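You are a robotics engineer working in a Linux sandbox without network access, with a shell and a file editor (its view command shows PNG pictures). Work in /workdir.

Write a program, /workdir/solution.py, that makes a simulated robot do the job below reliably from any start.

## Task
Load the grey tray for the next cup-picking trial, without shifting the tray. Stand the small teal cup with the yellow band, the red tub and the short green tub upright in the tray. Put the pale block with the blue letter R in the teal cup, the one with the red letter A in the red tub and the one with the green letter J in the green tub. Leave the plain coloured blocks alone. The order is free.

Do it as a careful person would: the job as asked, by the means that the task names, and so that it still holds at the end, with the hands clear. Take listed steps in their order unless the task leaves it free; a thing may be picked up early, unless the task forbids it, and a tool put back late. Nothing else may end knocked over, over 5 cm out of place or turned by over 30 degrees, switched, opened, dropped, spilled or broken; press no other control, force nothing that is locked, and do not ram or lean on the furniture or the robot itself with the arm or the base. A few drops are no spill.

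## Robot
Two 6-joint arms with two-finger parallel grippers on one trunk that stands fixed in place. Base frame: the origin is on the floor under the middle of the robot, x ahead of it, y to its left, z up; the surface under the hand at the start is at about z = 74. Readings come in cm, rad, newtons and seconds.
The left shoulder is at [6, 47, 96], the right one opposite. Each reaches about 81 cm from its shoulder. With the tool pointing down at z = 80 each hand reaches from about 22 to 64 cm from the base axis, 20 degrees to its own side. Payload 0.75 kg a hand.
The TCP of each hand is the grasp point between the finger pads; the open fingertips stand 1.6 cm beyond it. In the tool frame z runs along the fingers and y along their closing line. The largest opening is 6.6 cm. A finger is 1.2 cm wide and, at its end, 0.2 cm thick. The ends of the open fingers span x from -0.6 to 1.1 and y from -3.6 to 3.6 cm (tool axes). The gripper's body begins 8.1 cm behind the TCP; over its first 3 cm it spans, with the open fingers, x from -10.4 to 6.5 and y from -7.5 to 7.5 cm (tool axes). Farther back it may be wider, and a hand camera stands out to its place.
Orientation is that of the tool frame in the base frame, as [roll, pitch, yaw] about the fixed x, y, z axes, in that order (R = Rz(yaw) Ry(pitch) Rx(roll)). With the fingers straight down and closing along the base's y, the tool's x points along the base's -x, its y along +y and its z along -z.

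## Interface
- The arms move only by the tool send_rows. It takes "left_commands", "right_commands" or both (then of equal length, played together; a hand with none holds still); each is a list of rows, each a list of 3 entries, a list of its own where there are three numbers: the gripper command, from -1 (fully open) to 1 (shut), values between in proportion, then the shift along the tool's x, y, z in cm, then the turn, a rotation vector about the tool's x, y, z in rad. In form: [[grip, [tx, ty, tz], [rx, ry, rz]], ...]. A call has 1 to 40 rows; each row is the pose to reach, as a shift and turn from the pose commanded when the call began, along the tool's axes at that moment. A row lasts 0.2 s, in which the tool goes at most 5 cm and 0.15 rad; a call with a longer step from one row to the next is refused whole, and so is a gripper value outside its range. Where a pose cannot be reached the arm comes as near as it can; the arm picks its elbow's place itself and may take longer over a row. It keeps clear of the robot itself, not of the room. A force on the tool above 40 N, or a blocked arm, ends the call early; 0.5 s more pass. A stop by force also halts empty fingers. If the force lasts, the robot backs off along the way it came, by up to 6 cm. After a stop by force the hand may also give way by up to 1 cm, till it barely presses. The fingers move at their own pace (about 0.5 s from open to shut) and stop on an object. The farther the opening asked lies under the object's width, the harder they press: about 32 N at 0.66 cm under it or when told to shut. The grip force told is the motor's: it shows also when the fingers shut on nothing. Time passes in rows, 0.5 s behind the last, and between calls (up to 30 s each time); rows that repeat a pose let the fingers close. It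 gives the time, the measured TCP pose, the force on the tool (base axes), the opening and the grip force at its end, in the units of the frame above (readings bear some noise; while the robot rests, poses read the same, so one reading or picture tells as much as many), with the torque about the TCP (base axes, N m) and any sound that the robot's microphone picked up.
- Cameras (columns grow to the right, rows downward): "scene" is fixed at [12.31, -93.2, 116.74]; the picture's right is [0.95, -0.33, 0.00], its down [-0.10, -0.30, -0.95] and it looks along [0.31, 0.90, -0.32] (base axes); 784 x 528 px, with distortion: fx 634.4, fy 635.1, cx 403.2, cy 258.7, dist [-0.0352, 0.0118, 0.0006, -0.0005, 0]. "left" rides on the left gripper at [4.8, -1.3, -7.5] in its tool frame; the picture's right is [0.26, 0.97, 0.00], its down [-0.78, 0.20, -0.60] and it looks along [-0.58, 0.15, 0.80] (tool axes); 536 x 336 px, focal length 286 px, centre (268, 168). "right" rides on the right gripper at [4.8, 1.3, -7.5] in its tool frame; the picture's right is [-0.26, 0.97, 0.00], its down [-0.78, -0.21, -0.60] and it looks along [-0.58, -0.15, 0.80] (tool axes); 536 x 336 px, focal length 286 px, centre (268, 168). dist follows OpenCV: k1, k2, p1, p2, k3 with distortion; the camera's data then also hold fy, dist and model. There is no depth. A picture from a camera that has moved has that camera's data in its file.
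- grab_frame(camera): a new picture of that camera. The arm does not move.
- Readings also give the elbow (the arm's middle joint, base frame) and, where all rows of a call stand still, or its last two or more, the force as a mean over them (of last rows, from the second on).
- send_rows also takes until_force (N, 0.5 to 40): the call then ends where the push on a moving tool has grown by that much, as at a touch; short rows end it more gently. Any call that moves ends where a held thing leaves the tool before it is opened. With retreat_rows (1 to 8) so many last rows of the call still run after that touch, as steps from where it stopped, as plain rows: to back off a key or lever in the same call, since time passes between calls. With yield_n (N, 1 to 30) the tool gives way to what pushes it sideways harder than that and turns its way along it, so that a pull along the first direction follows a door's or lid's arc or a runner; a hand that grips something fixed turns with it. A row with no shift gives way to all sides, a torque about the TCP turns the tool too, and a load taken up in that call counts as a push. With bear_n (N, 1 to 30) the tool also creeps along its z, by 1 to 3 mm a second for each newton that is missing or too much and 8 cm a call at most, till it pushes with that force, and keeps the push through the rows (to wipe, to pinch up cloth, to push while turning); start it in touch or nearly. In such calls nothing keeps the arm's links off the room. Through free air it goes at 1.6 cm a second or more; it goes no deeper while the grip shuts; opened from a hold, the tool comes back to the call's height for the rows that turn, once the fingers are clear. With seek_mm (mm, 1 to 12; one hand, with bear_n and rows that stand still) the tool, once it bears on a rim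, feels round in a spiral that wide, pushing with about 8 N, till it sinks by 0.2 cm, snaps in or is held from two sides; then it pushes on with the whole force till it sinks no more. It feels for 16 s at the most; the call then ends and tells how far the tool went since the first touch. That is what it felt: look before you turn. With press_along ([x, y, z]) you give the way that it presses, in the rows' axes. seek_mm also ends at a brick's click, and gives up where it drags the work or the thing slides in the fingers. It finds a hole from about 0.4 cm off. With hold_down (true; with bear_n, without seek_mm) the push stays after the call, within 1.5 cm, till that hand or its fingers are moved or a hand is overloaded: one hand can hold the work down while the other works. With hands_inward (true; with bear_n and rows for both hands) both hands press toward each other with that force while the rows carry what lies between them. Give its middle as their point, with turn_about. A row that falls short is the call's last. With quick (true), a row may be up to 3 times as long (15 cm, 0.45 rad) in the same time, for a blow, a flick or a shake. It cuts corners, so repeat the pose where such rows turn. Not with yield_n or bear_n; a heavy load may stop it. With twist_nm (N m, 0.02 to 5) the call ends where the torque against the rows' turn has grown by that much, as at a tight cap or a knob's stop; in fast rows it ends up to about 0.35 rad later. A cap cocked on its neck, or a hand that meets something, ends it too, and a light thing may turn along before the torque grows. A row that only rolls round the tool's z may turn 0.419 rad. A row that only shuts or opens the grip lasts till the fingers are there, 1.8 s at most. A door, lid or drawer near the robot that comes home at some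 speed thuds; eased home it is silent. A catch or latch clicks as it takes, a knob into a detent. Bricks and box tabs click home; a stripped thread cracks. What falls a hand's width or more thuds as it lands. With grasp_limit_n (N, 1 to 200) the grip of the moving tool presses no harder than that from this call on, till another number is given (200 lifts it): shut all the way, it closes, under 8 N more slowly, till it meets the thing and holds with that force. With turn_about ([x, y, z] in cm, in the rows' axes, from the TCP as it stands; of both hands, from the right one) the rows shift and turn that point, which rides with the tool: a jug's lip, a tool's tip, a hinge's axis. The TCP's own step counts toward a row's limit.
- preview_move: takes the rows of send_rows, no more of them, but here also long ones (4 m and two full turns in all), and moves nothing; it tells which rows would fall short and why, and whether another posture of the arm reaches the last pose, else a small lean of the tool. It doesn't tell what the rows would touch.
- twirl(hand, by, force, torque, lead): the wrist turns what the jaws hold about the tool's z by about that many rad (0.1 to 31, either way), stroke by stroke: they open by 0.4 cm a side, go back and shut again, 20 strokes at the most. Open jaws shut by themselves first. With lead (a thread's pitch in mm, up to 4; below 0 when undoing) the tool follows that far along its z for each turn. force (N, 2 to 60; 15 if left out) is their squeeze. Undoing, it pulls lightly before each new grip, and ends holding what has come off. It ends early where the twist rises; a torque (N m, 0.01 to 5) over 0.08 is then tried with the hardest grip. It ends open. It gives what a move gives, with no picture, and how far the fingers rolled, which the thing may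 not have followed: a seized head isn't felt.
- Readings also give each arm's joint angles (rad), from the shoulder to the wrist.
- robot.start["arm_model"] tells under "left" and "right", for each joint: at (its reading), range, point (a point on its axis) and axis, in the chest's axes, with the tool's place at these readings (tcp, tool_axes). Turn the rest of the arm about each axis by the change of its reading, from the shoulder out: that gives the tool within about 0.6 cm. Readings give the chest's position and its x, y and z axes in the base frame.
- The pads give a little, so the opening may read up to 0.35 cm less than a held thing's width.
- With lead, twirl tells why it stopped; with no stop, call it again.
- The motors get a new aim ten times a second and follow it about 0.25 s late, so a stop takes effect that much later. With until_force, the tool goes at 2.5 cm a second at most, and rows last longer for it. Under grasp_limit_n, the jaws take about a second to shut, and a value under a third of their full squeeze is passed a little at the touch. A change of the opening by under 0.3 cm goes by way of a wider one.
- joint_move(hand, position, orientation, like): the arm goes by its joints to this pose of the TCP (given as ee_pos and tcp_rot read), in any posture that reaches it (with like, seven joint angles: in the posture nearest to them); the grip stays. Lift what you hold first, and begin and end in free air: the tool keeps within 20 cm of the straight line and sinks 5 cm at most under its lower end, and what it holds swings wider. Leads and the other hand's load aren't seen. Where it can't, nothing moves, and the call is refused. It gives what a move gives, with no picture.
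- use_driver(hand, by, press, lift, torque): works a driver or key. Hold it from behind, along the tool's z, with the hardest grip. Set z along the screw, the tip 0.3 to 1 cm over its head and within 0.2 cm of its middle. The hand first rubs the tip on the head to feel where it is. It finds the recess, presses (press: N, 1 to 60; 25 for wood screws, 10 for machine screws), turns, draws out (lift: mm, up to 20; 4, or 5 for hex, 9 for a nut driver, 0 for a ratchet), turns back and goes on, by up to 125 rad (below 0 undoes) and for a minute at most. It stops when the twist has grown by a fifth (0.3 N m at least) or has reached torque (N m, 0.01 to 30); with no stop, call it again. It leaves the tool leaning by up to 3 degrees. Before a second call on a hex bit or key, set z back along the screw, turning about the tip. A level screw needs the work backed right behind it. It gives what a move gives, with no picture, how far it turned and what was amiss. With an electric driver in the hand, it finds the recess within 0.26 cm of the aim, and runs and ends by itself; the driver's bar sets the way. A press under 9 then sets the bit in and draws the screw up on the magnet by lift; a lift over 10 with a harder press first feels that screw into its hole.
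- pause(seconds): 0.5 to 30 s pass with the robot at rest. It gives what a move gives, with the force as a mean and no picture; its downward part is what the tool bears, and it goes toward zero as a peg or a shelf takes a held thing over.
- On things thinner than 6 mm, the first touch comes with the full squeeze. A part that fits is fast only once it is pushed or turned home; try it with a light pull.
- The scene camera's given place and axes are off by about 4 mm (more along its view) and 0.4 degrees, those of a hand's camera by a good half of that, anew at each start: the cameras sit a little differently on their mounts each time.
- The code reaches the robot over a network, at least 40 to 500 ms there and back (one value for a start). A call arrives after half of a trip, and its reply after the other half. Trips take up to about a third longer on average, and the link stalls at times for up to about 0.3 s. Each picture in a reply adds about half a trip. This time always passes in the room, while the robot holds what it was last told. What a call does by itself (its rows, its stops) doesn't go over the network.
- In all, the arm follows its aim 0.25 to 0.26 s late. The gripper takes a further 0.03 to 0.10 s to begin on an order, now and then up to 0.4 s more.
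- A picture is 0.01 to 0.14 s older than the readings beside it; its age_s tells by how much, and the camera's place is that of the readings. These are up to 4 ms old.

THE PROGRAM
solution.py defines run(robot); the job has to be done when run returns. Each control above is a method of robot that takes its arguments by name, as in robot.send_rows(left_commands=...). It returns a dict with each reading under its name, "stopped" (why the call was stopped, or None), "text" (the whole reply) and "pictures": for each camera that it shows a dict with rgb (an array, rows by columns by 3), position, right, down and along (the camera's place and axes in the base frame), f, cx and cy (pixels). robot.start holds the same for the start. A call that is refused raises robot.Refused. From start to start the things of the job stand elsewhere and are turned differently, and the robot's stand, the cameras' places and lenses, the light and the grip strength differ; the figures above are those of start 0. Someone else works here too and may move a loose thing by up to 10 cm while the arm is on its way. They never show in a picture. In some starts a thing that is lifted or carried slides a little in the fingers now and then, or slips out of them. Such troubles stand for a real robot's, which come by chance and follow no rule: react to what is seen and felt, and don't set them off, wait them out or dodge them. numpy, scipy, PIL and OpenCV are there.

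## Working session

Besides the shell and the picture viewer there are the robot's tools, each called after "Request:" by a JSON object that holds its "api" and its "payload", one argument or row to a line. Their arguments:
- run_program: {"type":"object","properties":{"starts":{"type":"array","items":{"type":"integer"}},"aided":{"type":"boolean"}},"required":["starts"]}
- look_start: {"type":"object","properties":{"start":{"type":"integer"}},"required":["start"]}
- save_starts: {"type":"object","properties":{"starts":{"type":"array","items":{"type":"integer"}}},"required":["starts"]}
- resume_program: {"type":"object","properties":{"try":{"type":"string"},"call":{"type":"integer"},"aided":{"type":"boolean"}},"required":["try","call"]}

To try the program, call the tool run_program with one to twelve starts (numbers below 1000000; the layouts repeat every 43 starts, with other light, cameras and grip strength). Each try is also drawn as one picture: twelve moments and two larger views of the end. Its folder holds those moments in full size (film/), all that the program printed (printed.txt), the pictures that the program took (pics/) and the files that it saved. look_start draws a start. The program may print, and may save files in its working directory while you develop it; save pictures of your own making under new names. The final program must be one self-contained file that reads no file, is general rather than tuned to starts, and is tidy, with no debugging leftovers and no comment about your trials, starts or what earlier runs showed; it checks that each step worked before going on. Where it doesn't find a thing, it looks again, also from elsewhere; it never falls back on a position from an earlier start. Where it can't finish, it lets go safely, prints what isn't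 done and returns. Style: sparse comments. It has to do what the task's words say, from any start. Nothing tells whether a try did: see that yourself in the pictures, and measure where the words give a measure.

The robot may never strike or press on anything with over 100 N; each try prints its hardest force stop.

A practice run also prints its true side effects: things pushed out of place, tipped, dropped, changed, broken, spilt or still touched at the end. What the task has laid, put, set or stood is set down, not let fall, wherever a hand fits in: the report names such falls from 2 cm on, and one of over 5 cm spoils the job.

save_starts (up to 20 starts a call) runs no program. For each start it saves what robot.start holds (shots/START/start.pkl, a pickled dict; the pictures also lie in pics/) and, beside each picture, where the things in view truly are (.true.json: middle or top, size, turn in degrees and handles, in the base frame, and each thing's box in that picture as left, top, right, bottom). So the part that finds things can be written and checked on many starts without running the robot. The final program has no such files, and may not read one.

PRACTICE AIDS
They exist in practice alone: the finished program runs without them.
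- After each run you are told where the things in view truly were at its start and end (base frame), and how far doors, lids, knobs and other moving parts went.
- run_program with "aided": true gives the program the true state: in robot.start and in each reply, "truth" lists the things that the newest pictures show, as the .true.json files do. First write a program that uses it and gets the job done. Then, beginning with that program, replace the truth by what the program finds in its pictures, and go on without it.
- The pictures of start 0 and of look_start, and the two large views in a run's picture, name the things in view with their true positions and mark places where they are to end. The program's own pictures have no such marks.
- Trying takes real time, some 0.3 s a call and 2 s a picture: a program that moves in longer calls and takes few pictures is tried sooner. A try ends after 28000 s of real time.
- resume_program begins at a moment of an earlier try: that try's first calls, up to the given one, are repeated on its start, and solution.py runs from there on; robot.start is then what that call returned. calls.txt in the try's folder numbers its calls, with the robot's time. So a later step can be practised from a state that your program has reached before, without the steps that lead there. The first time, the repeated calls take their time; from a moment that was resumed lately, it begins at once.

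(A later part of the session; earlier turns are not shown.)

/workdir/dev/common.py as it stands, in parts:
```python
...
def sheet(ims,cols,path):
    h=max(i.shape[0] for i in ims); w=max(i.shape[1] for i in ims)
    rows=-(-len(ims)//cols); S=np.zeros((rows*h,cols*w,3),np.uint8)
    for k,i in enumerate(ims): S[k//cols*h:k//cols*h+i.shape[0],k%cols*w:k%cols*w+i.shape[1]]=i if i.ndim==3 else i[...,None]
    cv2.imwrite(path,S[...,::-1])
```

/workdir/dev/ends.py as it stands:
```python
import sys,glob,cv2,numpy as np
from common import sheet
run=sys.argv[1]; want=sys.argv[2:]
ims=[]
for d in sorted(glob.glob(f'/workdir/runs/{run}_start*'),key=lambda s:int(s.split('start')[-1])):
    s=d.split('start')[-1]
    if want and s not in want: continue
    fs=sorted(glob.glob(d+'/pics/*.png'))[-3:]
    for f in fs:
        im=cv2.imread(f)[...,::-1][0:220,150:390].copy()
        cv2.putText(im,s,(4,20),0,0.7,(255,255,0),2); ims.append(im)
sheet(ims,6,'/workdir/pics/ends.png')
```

Request:
{"api": "run_program", "payload": {
  "starts": [32,33,34,35,36,37,38,39,40,41,42]
}}

```text
start 32: the program ran to its end; ended at 309 s after 163 calls; force stops 0; side effects: none; picture: runs/030_start32/film.png
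truly, at the start (base frame, cm): green bean tub middle [49.7, -29.6, 76.8], turned -48.0 degrees; grey tray top [67.0, -1.0, 74.3], turned -90.0 degrees; letter block middle [41.4, -7.8, 75.7], turned -128.0 degrees; small cup middle [62.6, -27.5, 78.0], turned -99.0 degrees; letter block middle [37.7, -17.0, 75.7], turned -177.0 degrees; red tomato tub middle [55.5, 20.8, 78.0], turned 89.0 degrees; letter block middle [42.7, 8.9, 75.7], turned 10.0 degrees
truly, at the end (base frame, cm): green bean tub middle [61.9, -1.1, 77.2], turned 24.0 degrees; grey tray top [67.0, -1.0, 74.3], turned -90.0 degrees; letter block middle [61.7, -1.4, 76.6], turned -91.0 degrees; small cup middle [61.9, -9.4, 78.4], turned -109.0 degrees; red tomato tub middle [62.0, 7.6, 78.4], turned 32.0 degrees; letter block middle [62.0, 7.4, 76.6], turned 15.0 degrees; yellow pole clamp middle [30.9, -55.0, 61.8], slid to -0.0 (shut -54.7, open 51.4); clamp thumb screw middle [30.0, -58.0, 61.7], turned to 0.0 degrees (shut 0.0, open 180.0)
truly, parts that move: yellow pole clamp slides from -547 (shut) to 514 (open) mm: -0 at the start, -0 to -0 on the way, -0 at the end; clamp thumb screw turns from 0 (shut) to 180 (open) degrees: 0 at the start, 0 to 0 on the way, 0 at the end
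Done: the three cups stand in the tray, each with its block.

start 33: the program ran to its end; ended at 272 s after 161 calls; force stops 0; side effects: none; picture: runs/030_start33/film.png
truly, at the start (base frame, cm): green bean tub middle [38.1, -32.4, 76.8], turned 160.0 degrees; grey tray top [57.0, -11.0, 74.3], turned -90.0 degrees; letter block middle [36.8, -7.6, 75.7], turned 36.0 degrees; small cup middle [63.8, -42.6, 78.0], turned -140.0 degrees; letter block middle [28.8, -26.2, 75.7], turned 166.0 degrees; red tomato tub middle [53.3, 24.9, 78.0], turned 169.0 degrees; letter block middle [32.6, 1.2, 75.7], turned 41.0 degrees; grey tray middle [57.0, -11.0, 75.7], turned -90.0 degrees
truly, at the end (base frame, cm): green bean tub middle [51.6, -19.5, 77.2], turned -162.0 degrees; grey tray top [57.0, -11.0, 74.3], turned -90.0 degrees; letter block middle [51.6, -19.5, 76.6], turned 54.0 degrees; small cup middle [51.8, -11.2, 78.4], turned -105.0 degrees; red tomato tub middle [51.3, -2.6, 78.4], turned 109.0 degrees; letter block middle [51.1, -2.9, 76.6], turned 12.0 degrees; green wooden block middle [57.0, 35.0, 76.0], turned -59.0 degrees
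truly, parts that move: microphone mute button slides from 0 (shut) to 2 (open) mm: -0 at the start, -0 to -0 on the way, -0 at the end
Trying again: the block A is not where it was
Done: the three cups stand in the tray, each with its block.

start 34: the program ran to its end; ended at 336 s after 160 calls; force stops 0; side effects: none; picture: runs/030_start34/film.png
truly, at the start (base frame, cm): green bean tub middle [24.3, -27.5, 76.8], turned -33.0 degrees; grey tray top [47.0, -11.0, 74.3], turned -90.0 degrees; letter block middle [25.4, 1.7, 75.7], turned -18.0 degrees; small cup middle [46.6, -48.9, 78.0], turned -142.0 degrees; letter block middle [29.7, -16.4, 75.7], turned -44.0 degrees; red tomato tub middle [45.3, 20.4, 78.0], turned -157.0 degrees; letter block middle [24.9, -5.8, 75.7], turned 83.0 degrees; grey tray middle [47.0, -11.0, 75.7], turned -90.0 degrees; foam windscreen middle [67.0, -26.7, 77.7], turned -26.0 degrees; yellow wooden block middle [58.0, 14.0, 76.0], turned -76.0 degrees
truly, at the end (base frame, cm): green bean tub middle [41.5, -10.9, 77.2], turned -35.0 degrees; grey tray top [47.0, -11.0, 74.3], turned -90.0 degrees; letter block middle [41.6, -11.2, 76.6], turned -56.0 degrees; small cup middle [52.6, -19.3, 78.4], turned -106.0 degrees; red tomato tub middle [41.8, -2.9, 78.4], turned 149.0 degrees; letter block middle [41.6, -3.0, 76.6], turned 71.0 degrees; yellow corn tub middle [48.0, 47.0, 76.8], turned -60.0 degrees; green wooden block middle [47.0, 35.0, 76.0], turned -59.0 degrees; blue wooden block middle [53.0, 25.0, 76.0], turned -93.0 degrees; red wooden block middle [60.0, 35.0, 76.0], turned -90.0 degrees
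truly, parts that move: microphone mute button slides from 0 (shut) to 2 (open) mm: -0 at the start, -0 to -0 on the way, -0 at the end
Done: the three cups stand in the tray, each with its block.

start 35: the program ran to its end; ended at 313 s after 156 calls; force stops 0; side effects: none; picture: runs/030_start35/film.png
truly, at the start (base frame, cm): green bean tub middle [30.8, -20.2, 76.8], turned 176.0 degrees; grey tray top [63.2, -6.4, 74.3], turned 0.0 degrees; letter block middle [28.4, -12.0, 75.7], turned -32.0 degrees; small cup middle [58.9, -27.8, 78.0], turned 4.0 degrees; letter block middle [26.2, -29.8, 75.7], turned 164.0 degrees; red tomato tub middle [47.4, 14.4, 78.0], turned -46.0 degrees; letter block middle [33.1, 1.3, 75.7], turned -150.0 degrees; blue wooden block middle [58.0, 25.0, 76.0], turned -93.0 degrees; yellow wooden block middle [63.0, 14.0, 76.0], turned -76.0 degrees; green wooden block middle [52.0, 35.0, 76.0], turned -59.0 degrees; grey tray middle [63.2, -6.4, 75.7], turned 0.0 degrees
truly, at the end (base frame, cm): green bean tub middle [63.0, -11.6, 77.2], turned 137.0 degrees; letter block middle [62.9, -11.8, 76.6], turned -161.0 degrees; small cup middle [54.9, -11.9, 78.4], turned 43.0 degrees; red tomato tub middle [54.5, -0.8, 78.4], turned -1.0 degrees; letter block middle [54.4, -1.3, 76.6], turned -71.0 degrees; yellow corn tub middle [53.0, 47.0, 76.8], turned -60.0 degrees; green wooden block middle [52.0, 35.0, 76.0], turned -59.0 degrees; sponge middle [52.0, 68.0, 75.6]
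truly, parts that move: microphone mute button slides from 0 (shut) to 2 (open) mm: -0 at the start, -0 to -0 on the way, -0 at the end
Done: the three cups stand in the tray, each with its block.

start 36: the program ran to its end; ended at 276 s after 159 calls; force stops 0; side effects: none; picture: runs/030_start36/film.png
truly, at the start (base frame, cm): green bean tub middle [36.9, -24.8, 76.8], turned -140.0 degrees; grey tray top [57.0, -11.0, 74.3], turned -90.0 degrees; letter block middle [28.4, 5.6, 75.7], turned 9.0 degrees; small cup middle [65.3, -31.0, 78.0], turned -91.0 degrees; letter block middle [26.3, -19.8, 75.7], turned -112.0 degrees; red tomato tub middle [46.7, 24.6, 78.0], turned 127.0 degrees; letter block middle [40.2, 7.9, 75.7], turned 60.0 degrees; grey tray middle [57.0, -11.0, 75.7], turned -90.0 degrees; blue wooden block middle [63.0, 25.0, 76.0], turned -93.0 degrees; yellow wooden block middle [68.0, 14.0, 76.0], turned -76.0 degrees; green wooden block middle [57.0, 35.0, 76.0], turned -59.0 degrees
truly, at the end (base frame, cm): green bean tub middle [51.4, -19.6, 77.2], turned -115.0 degrees; grey tray top [57.0, -11.0, 74.3], turned -90.0 degrees; letter block middle [51.6, -19.4, 76.6], turned -36.0 degrees; small cup middle [51.7, -10.9, 78.4], turned -63.0 degrees; red tomato tub middle [50.7, -2.4, 78.4], turned 42.0 degrees; letter block middle [50.5, -2.7, 76.6], turned -37.0 degrees; green wooden block middle [57.0, 35.0, 76.0], turned -59.0 degrees
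truly, parts that move: microphone mute button slides from 0 (shut) to 2 (open) mm: -0 at the start, -0 to -0 on the way, -0 at the end
Done: the three cups stand in the tray, each with its block.

start 37: the program ran to its end; ended at 321 s after 172 calls; force stops 0; side effects: none; picture: runs/030_start37/film.png
truly, at the start (base frame, cm): green bean tub middle [25.3, -19.8, 76.8], turned 86.0 degrees; grey tray top [51.5, -10.5, 74.3], turned 87.0 degrees; letter block middle [35.5, -12.7, 75.7], turned -179.0 degrees; small cup middle [53.0, -43.4, 78.0], turned -152.0 degrees; letter block middle [35.0, -18.0, 75.7], turned -145.0 degrees; red tomato tub middle [55.0, 12.6, 78.0], turned -74.0 degrees; letter block middle [22.6, 5.1, 75.7], turned -136.0 degrees; grey tray middle [51.5, -10.5, 75.7], turned 87.0 degrees
truly, at the end (base frame, cm): green bean tub middle [46.9, -9.5, 77.2], turned 61.0 degrees; grey tray top [51.5, -10.5, 74.3], turned 87.0 degrees; letter block middle [46.7, -9.6, 76.6], turned -147.0 degrees; small cup middle [45.5, -18.5, 78.4], turned -114.0 degrees; red tomato tub middle [56.7, -19.2, 78.4], turned -139.0 degrees; letter block middle [56.7, -19.2, 76.6], turned 37.0 degrees; yellow corn tub middle [53.0, 47.0, 76.8], turned -60.0 degrees; green wooden block middle [52.0, 35.0, 76.0], turned -59.0 degrees
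truly, parts that move: microphone mute button slides from 0 (shut) to 2 (open) mm: -0 at the start, -0 to -0 on the way, -0 at the end; speaker volume up button slides from 0 (shut) to 2 (open) mm: -0 at the start, -0 to -0 on the way, -0 at the end; speaker play button slides from 0 (shut) to 2 (open) mm: -0 at the start, -0 to -0 on the way, -0 at the end; speaker volume down button slides from 0 (shut) to 2 (open) mm: -0 at the start, -0 to -0 on the way, -0 at the end
Done: the three cups stand in the tray, each with its block.

start 38: the program ran to its end; ended at 277 s after 158 calls; force stops 0; side effects: none; picture: runs/030_start38/film.png
truly, at the start (base frame, cm): green bean tub middle [31.4, -30.4, 76.8], turned -175.0 degrees; grey tray top [50.5, -7.8, 74.3], turned 86.0 degrees; letter block middle [23.0, -12.0, 75.7], turned -84.0 degrees; small cup middle [53.2, -30.3, 78.0], turned 113.0 degrees; letter block middle [34.3, -12.4, 75.7], turned 171.0 degrees; red tomato tub middle [43.5, 14.5, 78.0], turned 77.0 degrees; letter block middle [29.6, 16.4, 75.7], turned -142.0 degrees; grey tray middle [50.5, -7.8, 75.7], turned 86.0 degrees; blue wooden block middle [58.0, 25.0, 76.0], turned -93.0 degrees; yellow wooden block middle [63.0, 14.0, 76.0], turned -76.0 degrees; green wooden block middle [52.0, 35.0, 76.0], turned -59.0 degrees; foam windscreen middle [72.0, -26.7, 77.7], turned -26.0 degrees
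truly, at the end (base frame, cm): green bean tub middle [44.8, -7.1, 77.2], turned -174.0 degrees; grey tray top [50.5, -7.8, 74.3], turned 86.0 degrees; letter block middle [44.7, -7.1, 76.6], turned 127.0 degrees; small cup middle [44.4, -15.4, 78.4], turned 130.0 degrees; red tomato tub middle [45.9, 1.2, 78.4], turned 97.0 degrees; letter block middle [45.8, 1.5, 76.6], turned -107.0 degrees; yellow corn tub middle [53.0, 47.0, 76.8], turned -60.0 degrees; green wooden block middle [52.0, 35.0, 76.0], turned -59.0 degrees; sponge middle [52.0, 68.0, 75.6]
truly, parts that move: microphone mute button slides from 0 (shut) to 2 (open) mm: -0 at the start, -0 to -0 on the way, -0 at the end
Done: the three cups stand in the tray, each with its block.

start 39: the program ran to its end; ended at 286 s after 155 calls; force stops 0; side effects: none; picture: runs/030_start39/film.png
truly, at the start (base frame, cm): green bean tub middle [32.4, -45.3, 76.8], turned -23.0 degrees; grey tray top [52.0, -16.0, 74.3], turned -90.0 degrees; letter block middle [33.0, -5.9, 75.7], turned -113.0 degrees; small cup middle [45.5, -47.0, 78.0], turned 112.0 degrees; letter block middle [24.5, -24.2, 75.7], turned -131.0 degrees; red tomato tub middle [43.6, 6.5, 78.0], turned -12.0 degrees; letter block middle [23.4, 5.4, 75.7], turned -40.0 degrees; yellow corn tub middle [53.0, 42.0, 76.8], turned -60.0 degrees; sponge middle [52.0, 63.0, 75.6]; green wooden block middle [52.0, 30.0, 76.0], turned -59.0 degrees; red wooden block middle [65.0, 30.0, 76.0], turned -90.0 degrees; blue wooden block middle [58.0, 20.0, 76.0], turned -93.0 degrees; grey tray middle [52.0, -16.0, 75.7], turned -90.0 degrees
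truly, at the end (base frame, cm): green bean tub middle [46.2, -24.5, 77.2], turned 35.0 degrees; letter block middle [46.2, -24.6, 76.6], turned -127.0 degrees; small cup middle [46.4, -16.0, 78.4], turned 145.0 degrees; red tomato tub middle [58.1, -16.4, 78.4], turned -48.0 degrees; letter block middle [57.8, -16.5, 76.6], turned 5.0 degrees; yellow corn tub middle [53.0, 42.0, 76.8], turned -60.0 degrees; green wooden block middle [52.0, 30.0, 76.0], turned -59.0 degrees; sponge middle [52.0, 63.0, 75.6]
truly, parts that move: microphone mute button slides from 0 (shut) to 2 (open) mm: -0 at the start, -0 to -0 on the way, -0 at the end
Done: the three cups stand in the tray, each with its block.

start 40: the program ran to its end; ended at 294 s after 163 calls; force stops 0; side effects: none; picture: runs/030_start40/film.png
truly, at the start (base frame, cm): green bean tub middle [29.9, -27.5, 76.8], turned -118.0 degrees; grey tray top [52.0, -11.0, 74.3], turned -90.0 degrees; letter block middle [23.9, -9.5, 75.7], turned -64.0 degrees; small cup middle [59.4, -38.6, 78.0], turned -75.0 degrees; letter block middle [33.8, -7.0, 75.7], turned 114.0 degrees; red tomato tub middle [42.6, 20.0, 78.0], turned -104.0 degrees; letter block middle [42.3, 7.9, 75.7], turned -176.0 degrees; grey tray middle [52.0, -11.0, 75.7], turned -90.0 degrees; yellow wooden block middle [63.0, 14.0, 76.0], turned -76.0 degrees; blue wooden block middle [58.0, 25.0, 76.0], turned -93.0 degrees; green wooden block middle [52.0, 35.0, 76.0], turned -59.0 degrees
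truly, at the end (base frame, cm): green bean tub middle [46.7, -19.6, 77.2], turned -98.0 degrees; grey tray top [52.0, -11.0, 74.3], turned -90.0 degrees; letter block middle [46.7, -19.7, 76.6], turned -35.0 degrees; small cup middle [46.4, -11.0, 78.4], turned -40.0 degrees; letter block middle [46.3, -11.2, 76.6], turned 126.0 degrees; red tomato tub middle [46.3, -2.8, 78.4], turned -159.0 degrees; letter block middle [46.5, -2.7, 76.6], turned 179.0 degrees; green wooden block middle [52.0, 35.0, 76.0], turned -59.0 degrees
truly, parts that move: microphone mute button slides from 0 (shut) to 2 (open) mm: -0 at the start, -0 to -0 on the way, -0 at the end
Trying again: the block J is not where it was
Done: the three cups stand in the tray, each with its block.

start 41: the program ran to its end; ended at 319 s after 190 calls; force stops 0; side effects: none; picture: runs/030_start41/film.png
truly, at the start (base frame, cm): green bean tub middle [32.4, -43.3, 76.8], turned -38.0 degrees; grey tray top [50.3, -22.6, 74.3], turned -90.0 degrees; letter block middle [25.7, -3.1, 75.7], turned 110.0 degrees; small cup middle [49.4, -42.9, 78.0], turned 174.0 degrees; letter block middle [22.5, -23.8, 75.7], turned -39.0 degrees; red tomato tub middle [49.8, 18.7, 78.0], turned 49.0 degrees; letter block middle [30.8, 8.3, 75.7], turned -155.0 degrees; grey tray middle [50.3, -22.6, 75.7], turned -90.0 degrees; yellow wooden block middle [63.0, 14.0, 76.0], turned -76.0 degrees
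truly, at the end (base frame, cm): green bean tub middle [44.9, -22.7, 77.2], turned -19.0 degrees; grey tray top [50.3, -22.6, 74.3], turned -90.0 degrees; letter block middle [45.2, -22.5, 76.6], turned 35.0 degrees; small cup middle [55.8, -31.1, 78.4], turned -168.0 degrees; red tomato tub middle [44.8, -30.9, 78.4], turned 10.0 degrees; letter block middle [44.8, -31.1, 76.6], turned -163.0 degrees; grey tray middle [50.3, -22.6, 75.7], turned -90.0 degrees
truly, parts that move: microphone mute button slides from 0 (shut) to 2 (open) mm: -0 at the start, -0 to -0 on the way, -0 at the end
Done: the three cups stand in the tray, each with its block.

start 42: the program ran to its end; ended at 285 s after 154 calls; force stops 0; side effects: none; picture: runs/030_start42/film.png
truly, at the start (base frame, cm): green bean tub middle [25.8, -28.4, 76.8], turned 157.0 degrees; grey tray top [52.0, -11.0, 74.3], turned -90.0 degrees; letter block middle [24.5, -3.4, 75.7], turned -142.0 degrees; small cup middle [39.8, -37.4, 78.0], turned 173.0 degrees; letter block middle [21.7, -18.0, 75.7], turned 3.0 degrees; red tomato tub middle [42.4, 20.0, 78.0], turned -11.0 degrees; letter block middle [25.1, 7.5, 75.7], turned 168.0 degrees; grey tray middle [52.0, -11.0, 75.7], turned -90.0 degrees; yellow wooden block middle [63.0, 14.0, 76.0], turned -76.0 degrees; blue wooden block middle [58.0, 25.0, 76.0], turned -93.0 degrees; green wooden block middle [52.0, 35.0, 76.0], turned -59.0 degrees
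truly, at the end (base frame, cm): green bean tub middle [57.7, -19.2, 77.2], turned 68.0 degrees; grey tray top [52.0, -11.0, 74.3], turned -90.0 degrees; letter block middle [57.3, -19.3, 76.6], turned 127.0 degrees; small cup middle [46.2, -19.2, 78.4], turned -171.0 degrees; red tomato tub middle [46.8, -3.5, 78.4], turned -75.0 degrees; letter block middle [47.2, -3.7, 76.6], turned -123.0 degrees
truly, parts that move: microphone mute button slides from 0 (shut) to 2 (open) mm: -0 at the start, -0 to -0 on the way, -0 at the end
Done: the three cups stand in the tray, each with its block.
```

```bash
cd /workdir/dev; python ends.py 030; ls ../runs/030_start35/film; python - <<'EOF'
import cv2,glob,numpy as np
from common import sheet
ims=[]
for s in (35,39):
    fs=sorted(glob.glob(f'../runs/030_start{s}/film/*'))
    a,b=[cv2.imread(f)[...,::-1] for f in (fs[0],fs[11])]
    print(s,fs[0],fs[11],a.shape,b.shape)
    d=np.clip(cv2.absdiff(a,b).astype(int)*4,0,255).astype(np.uint8)
    ims+= [cv2.resize(x,None,fx=0.75,fy=0.75) for x in (a,b,d)]
sheet(ims,3,'../pics/v.png')
EOF
```

```text
00_0s.png
01_22s.png
02_36s.png
03_86s.png
04_107s.png
05_128s.png
06_144s.png
07_171s.png
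08_201s.png
09_236s.png
10_265s.png
11_313s.png
35 ../runs/030_start35/film/00_0s.png ../runs/030_start35/film/11_313s.png (400, 640, 3) (400, 640, 3)
39 ../runs/030_start39/film/00_0s.png ../runs/030_start39/film/11_286s.png (400, 640, 3) (400, 640, 3)
```

View /workdir/pics/ends.png

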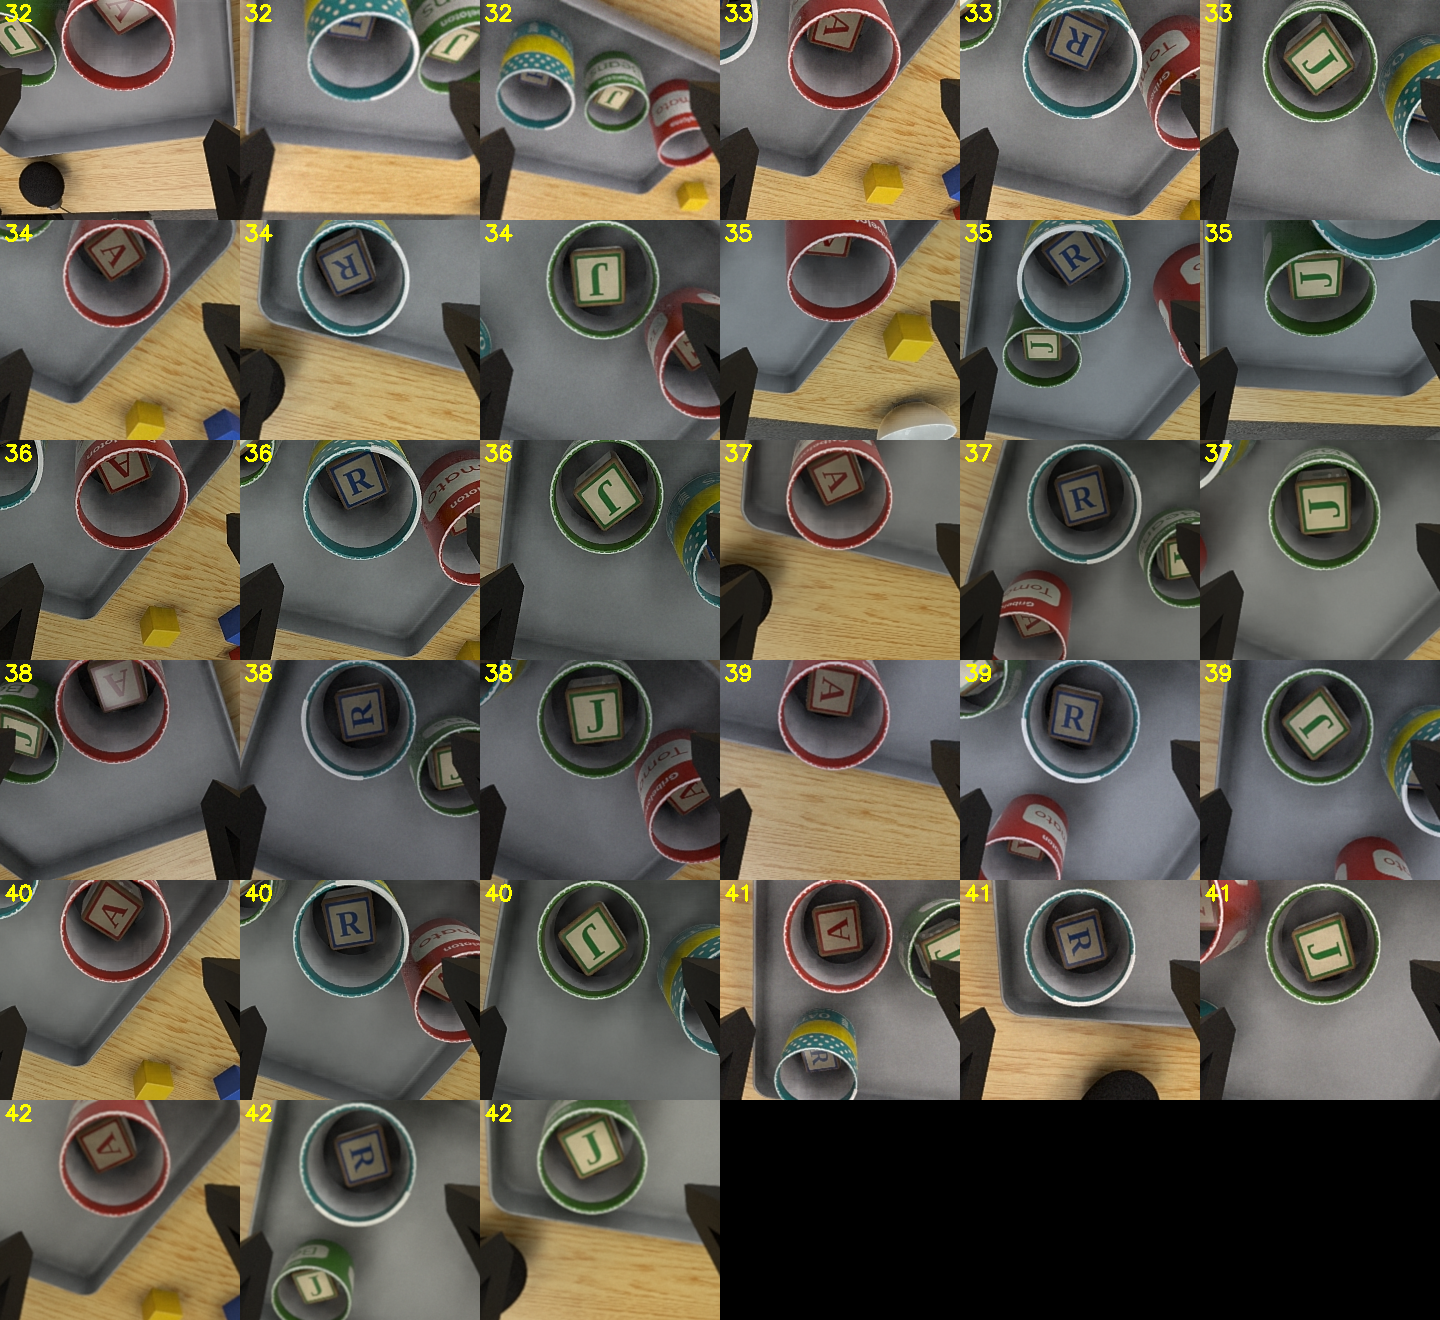

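View /workdir/pics/v.png

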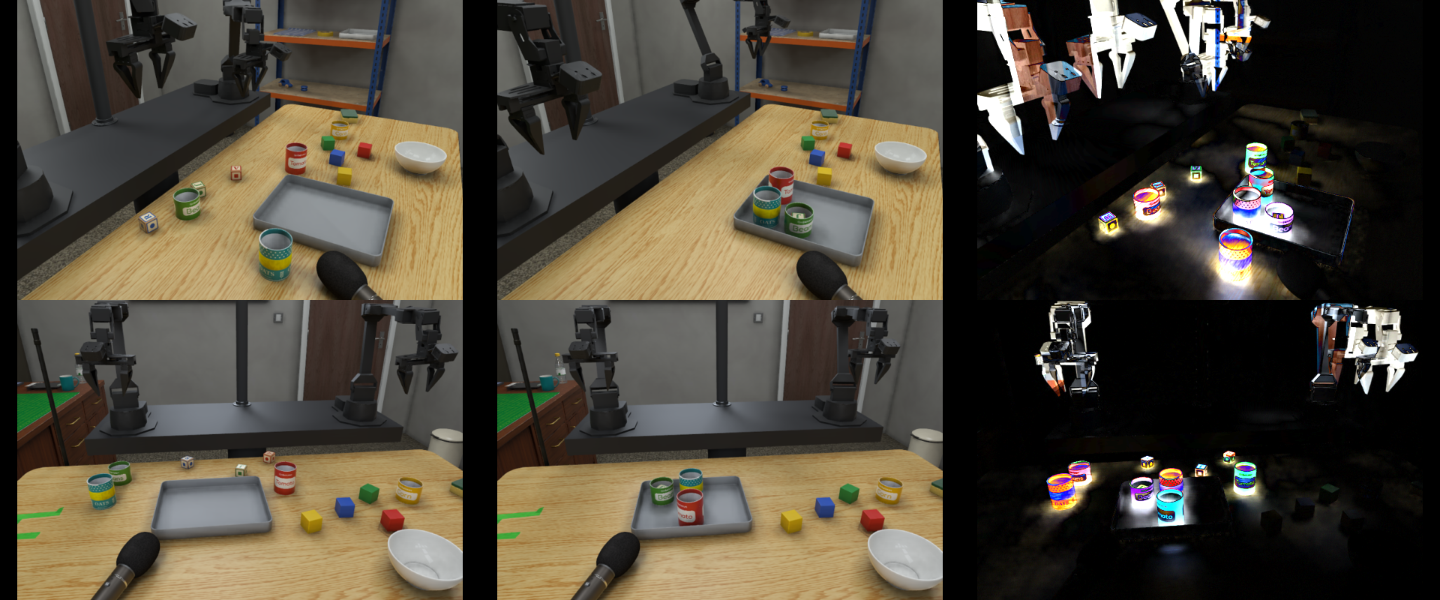

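View /workdir/runs/030_start33/film.png

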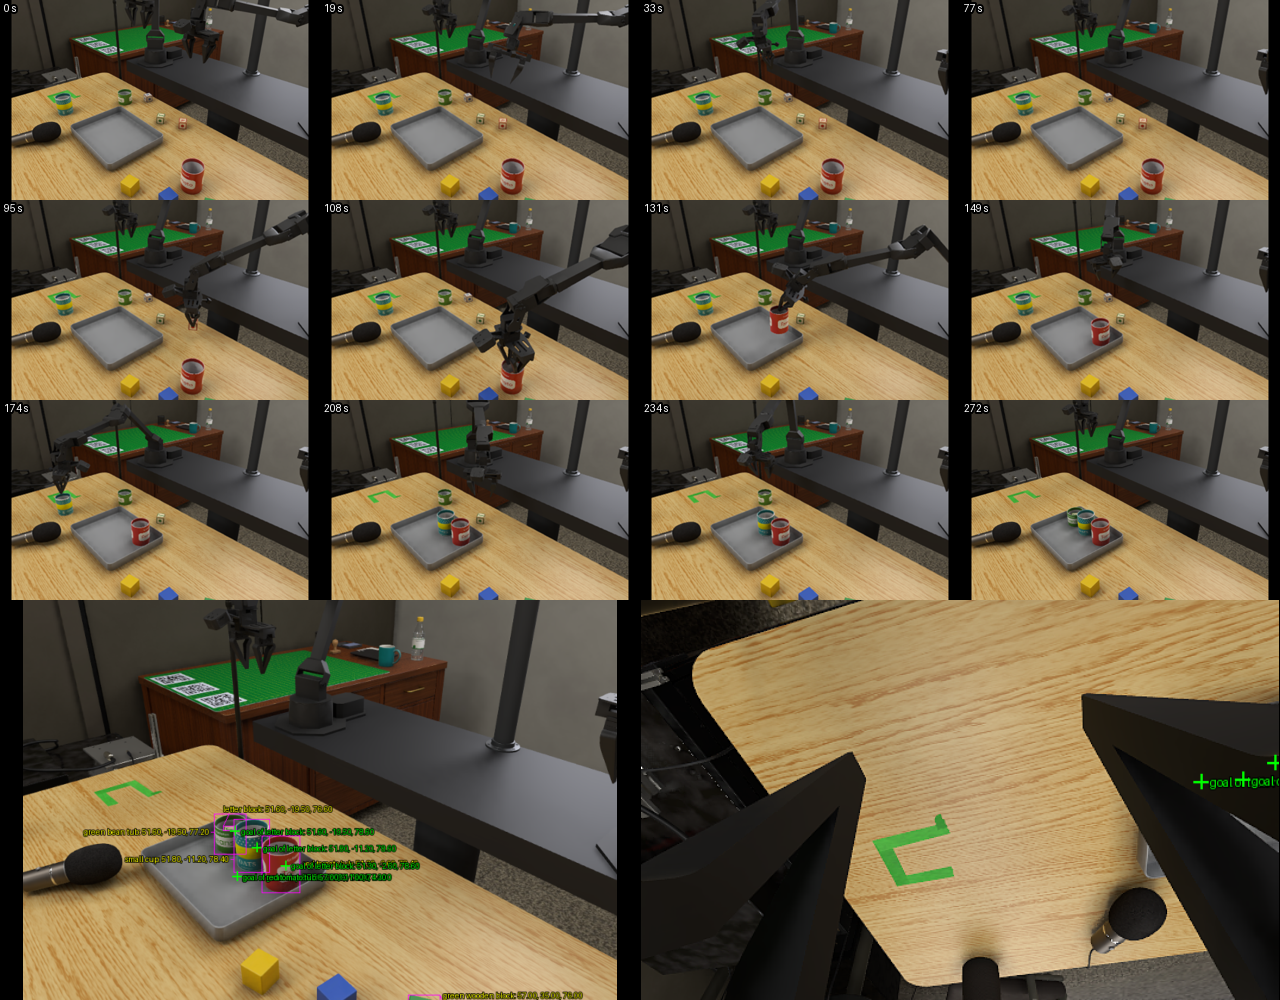

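View /workdir/runs/030_start40/film.png

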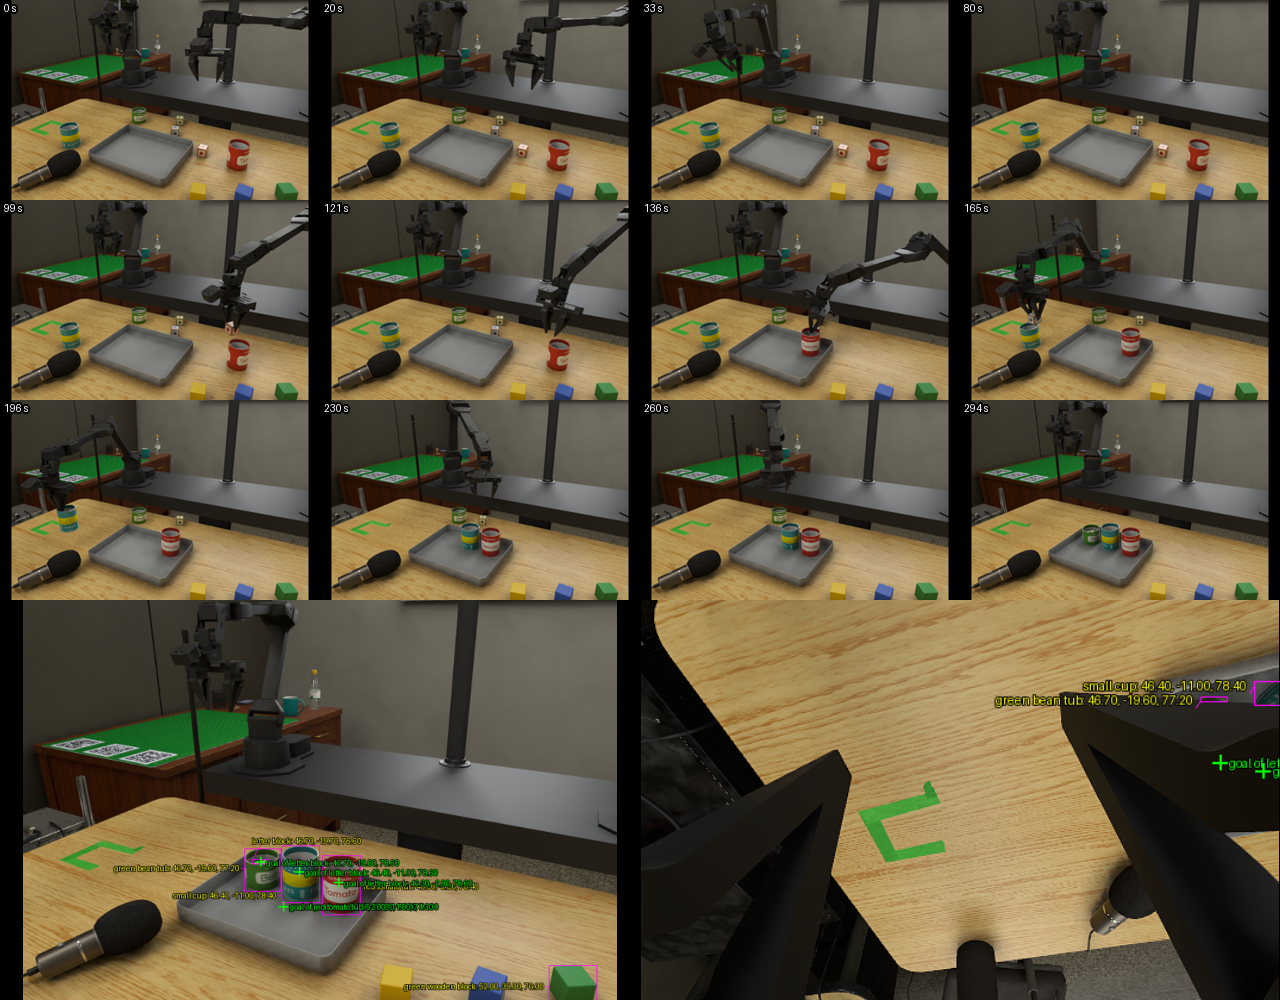

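```bash
cd /workdir; python - <<'EOF'
import cv2,glob,numpy as np
for s,boxes,px in ((35,[(495,262,530,285),(485,325,520,355),(372,228,392,245)],180/30),(39,[(198,695-400,225,718-400),(340,695-400,368,718-400)],158/30)):
    fs=sorted(glob.glob(f'runs/030_start{s}/film/*'))
    a,b=[cv2.imread(f,0).astype(np.float32) for f in (fs[0],fs[11])]
    for x0,y0,x1,y1 in boxes:
        W=np.eye(2,3,dtype=np.float32)
        cc,W=cv2.findTransformECC(a[y0:y1,x0:x1],b[y0:y1,x0:x1],W,cv2.MOTION_TRANSLATION,(3,100,1e-6),None,3)
        print(s,(x0,y0),'corr %.3f'%cc,'px',W[:,2].round(2),'about %.2f cm'%(np.hypot(W[0,2],2*W[1,2])/px))
EOF
cmp solution.py runs/030_start42/solution.py && echo "solution.py is the tried build"; wc -l solution.py; ls
```

```text
35 (495, 262) corr 0.926 px [ 0.43 -0.12] about 0.08 cm
35 (485, 325) corr 0.950 px [0.34 0.3 ] about 0.11 cm
35 (372, 228) corr 0.853 px [ 0.69 -1.91] about 0.65 cm
39 (198, 295) corr 0.987 px [0.17 0.18] about 0.08 cm
39 (340, 295) corr 0.999 px [ 0.   -0.03] about 0.01 cm
solution.py is the tried build
1132 solution.py
dev
pics
runs
shots
solution.py
src
start0
```

```bash
cd /workdir; cp solution.py /tmp/final.py; cp runs/027_start26/solution.py solution.py; cat solution.py; tail -1 runs/030_start35/calls.txt
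```

```text
def run(robot):
    r = robot.grab_frame(camera="scene")
    print([(t["name"], t.get("centre")) for t in r["truth"] if "tray" in t["name"]])
156 312.7 s send_rows
```

Request:
{"api": "resume_program", "payload": {
  "try": "030_start35",
  "call": 156,
  "aided": true
}}

```text
start 35: the program ran to its end; ended at 313 s after 1 calls; force stops 0; side effects: none; picture: runs/031_start35/film.png
truly, at the start (base frame, cm): green bean tub middle [30.8, -20.2, 76.8], turned 176.0 degrees; grey tray top [63.2, -6.4, 74.3], turned 0.0 degrees; letter block middle [28.4, -12.0, 75.7], turned -32.0 degrees; small cup middle [58.9, -27.8, 78.0], turned 4.0 degrees; letter block middle [26.2, -29.8, 75.7], turned 164.0 degrees; red tomato tub middle [47.4, 14.4, 78.0], turned -46.0 degrees; letter block middle [33.1, 1.3, 75.7], turned -150.0 degrees; blue wooden block middle [58.0, 25.0, 76.0], turned -93.0 degrees; yellow wooden block middle [63.0, 14.0, 76.0], turned -76.0 degrees; green wooden block middle [52.0, 35.0, 76.0], turned -59.0 degrees; grey tray middle [63.2, -6.4, 75.7], turned 0.0 degrees
truly, at the end (base frame, cm): green bean tub middle [63.0, -11.6, 77.2], turned 137.0 degrees; letter block middle [62.9, -11.8, 76.6], turned -161.0 degrees; small cup middle [54.9, -11.9, 78.4], turned 43.0 degrees; red tomato tub middle [54.5, -0.8, 78.4], turned -1.0 degrees; letter block middle [54.4, -1.3, 76.6], turned -71.0 degrees; yellow corn tub middle [53.0, 47.0, 76.8], turned -60.0 degrees; green wooden block middle [52.0, 35.0, 76.0], turned -59.0 degrees; sponge middle [52.0, 68.0, 75.6]
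[]
```

```bash
cd /workdir; cp /tmp/final.py solution.py; md5sum solution.py runs/030_start42/solution.py; python -B -c "import solution; print(solution.run)"; tail -8 solution.py
```

```text
c23dcf12bcda71d64703e740d2f8d61a  solution.py
c23dcf12bcda71d64703e740d2f8d61a  runs/030_start42/solution.py
<function run at 0x7fc3b2b44540>


def run(robot):
    job = Job(robot)
    try:
        job.work()
    finally:
        job.finish()
```

```bash
cd /workdir; grep grab_frame runs/030_start35/calls.txt | tail -6; cat > solution.py <<'EOF'
def run(robot):
    for camera in ("left", "right"):
        print([(t["name"], t.get("centre"), t.get("top"), t.get("yaw")) for t in robot.grab_frame(camera=camera)["truth"] if "tray" in t["name"]])
EOF
```

```text
141 283.6 s grab_frame
147 296.6 s grab_frame
149 299.8 s grab_frame
151 302.9 s grab_frame
153 305.5 s grab_frame
155 308.1 s grab_frame
```

Request:
{"api": "resume_program", "payload": {
  "try": "030_start35",
  "call": 149,
  "aided": true
}}

```text
start 35: the program ran to its end; ended at 301 s after 2 calls; force stops 0; side effects: none; picture: runs/032_start35/film.png
truly, at the start (base frame, cm): green bean tub middle [30.8, -20.2, 76.8], turned 176.0 degrees; grey tray top [63.2, -6.4, 74.3], turned 0.0 degrees; letter block middle [28.4, -12.0, 75.7], turned -32.0 degrees; small cup middle [58.9, -27.8, 78.0], turned 4.0 degrees; letter block middle [26.2, -29.8, 75.7], turned 164.0 degrees; red tomato tub middle [47.4, 14.4, 78.0], turned -46.0 degrees; letter block middle [33.1, 1.3, 75.7], turned -150.0 degrees; blue wooden block middle [58.0, 25.0, 76.0], turned -93.0 degrees; yellow wooden block middle [63.0, 14.0, 76.0], turned -76.0 degrees; green wooden block middle [52.0, 35.0, 76.0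], turned -59.0 degrees; grey tray middle [63.2, -6.4, 75.7], turned 0.0 degrees
truly, at the end (base frame, cm): green bean tub middle [63.0, -11.6, 77.2], turned 137.0 degrees; grey tray top [63.3, -6.3, 74.3], turned 1.0 degrees; letter block middle [62.9, -11.8, 76.6], turned -161.0 degrees; small cup middle [54.9, -11.9, 78.4], turned 43.0 degrees; letter block middle [54.7, -11.9, 76.6], turned 146.0 degrees; red tomato tub middle [54.5, -0.8, 78.4], turned -1.0 degrees; letter block middle [54.4, -1.3, 76.6], turned -71.0 degrees; grey tray middle [63.3, -6.3, 75.7], turned 1.0 degrees; foam windscreen middle [72.0, -26.7, 77.7], turned -26.0 degrees; microphone middle [77.4, -29.5, 76.8], turned -26.0 degrees; yellow corn tub middle [53.0, 47.0, 76.8], turned -60.0 degrees; green wooden block middle [52.0, 35.0, 76.0], turned -59.0 degrees; yellow wooden block middle [63.0, 14.0, 76.0], turned -76.0 degrees; microphone mute button middle [80.6, -31.0, 78.3], slid to -0.0 (shut 0.0, open 0.2); sponge middle [52.0, 68.0, 75.6]
truly, parts that move: microphone mute button slides from 0 (shut) to 2 (open) mm: -0 at the start, -0 to -0 on the way, -0 at the end
[('grey tray', None, [63.3, -6.3, 74.3], 1.0), ('grey tray', [63.3, -6.3, 75.7], None, 1.0)]
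[('grey tray', None, [63.3, -6.3, 74.3], 1.0), ('grey tray', [63.3, -6.3, 75.7], None, 1.0)]
```

```bash
cd /workdir; cp /tmp/final.py solution.py; md5sum solution.py runs/030_start42/solution.py; wc -l solution.py
```

```text
c23dcf12bcda71d64703e740d2f8d61a  solution.py
c23dcf12bcda71d64703e740d2f8d61a  runs/030_start42/solution.py
1132 solution.py
```

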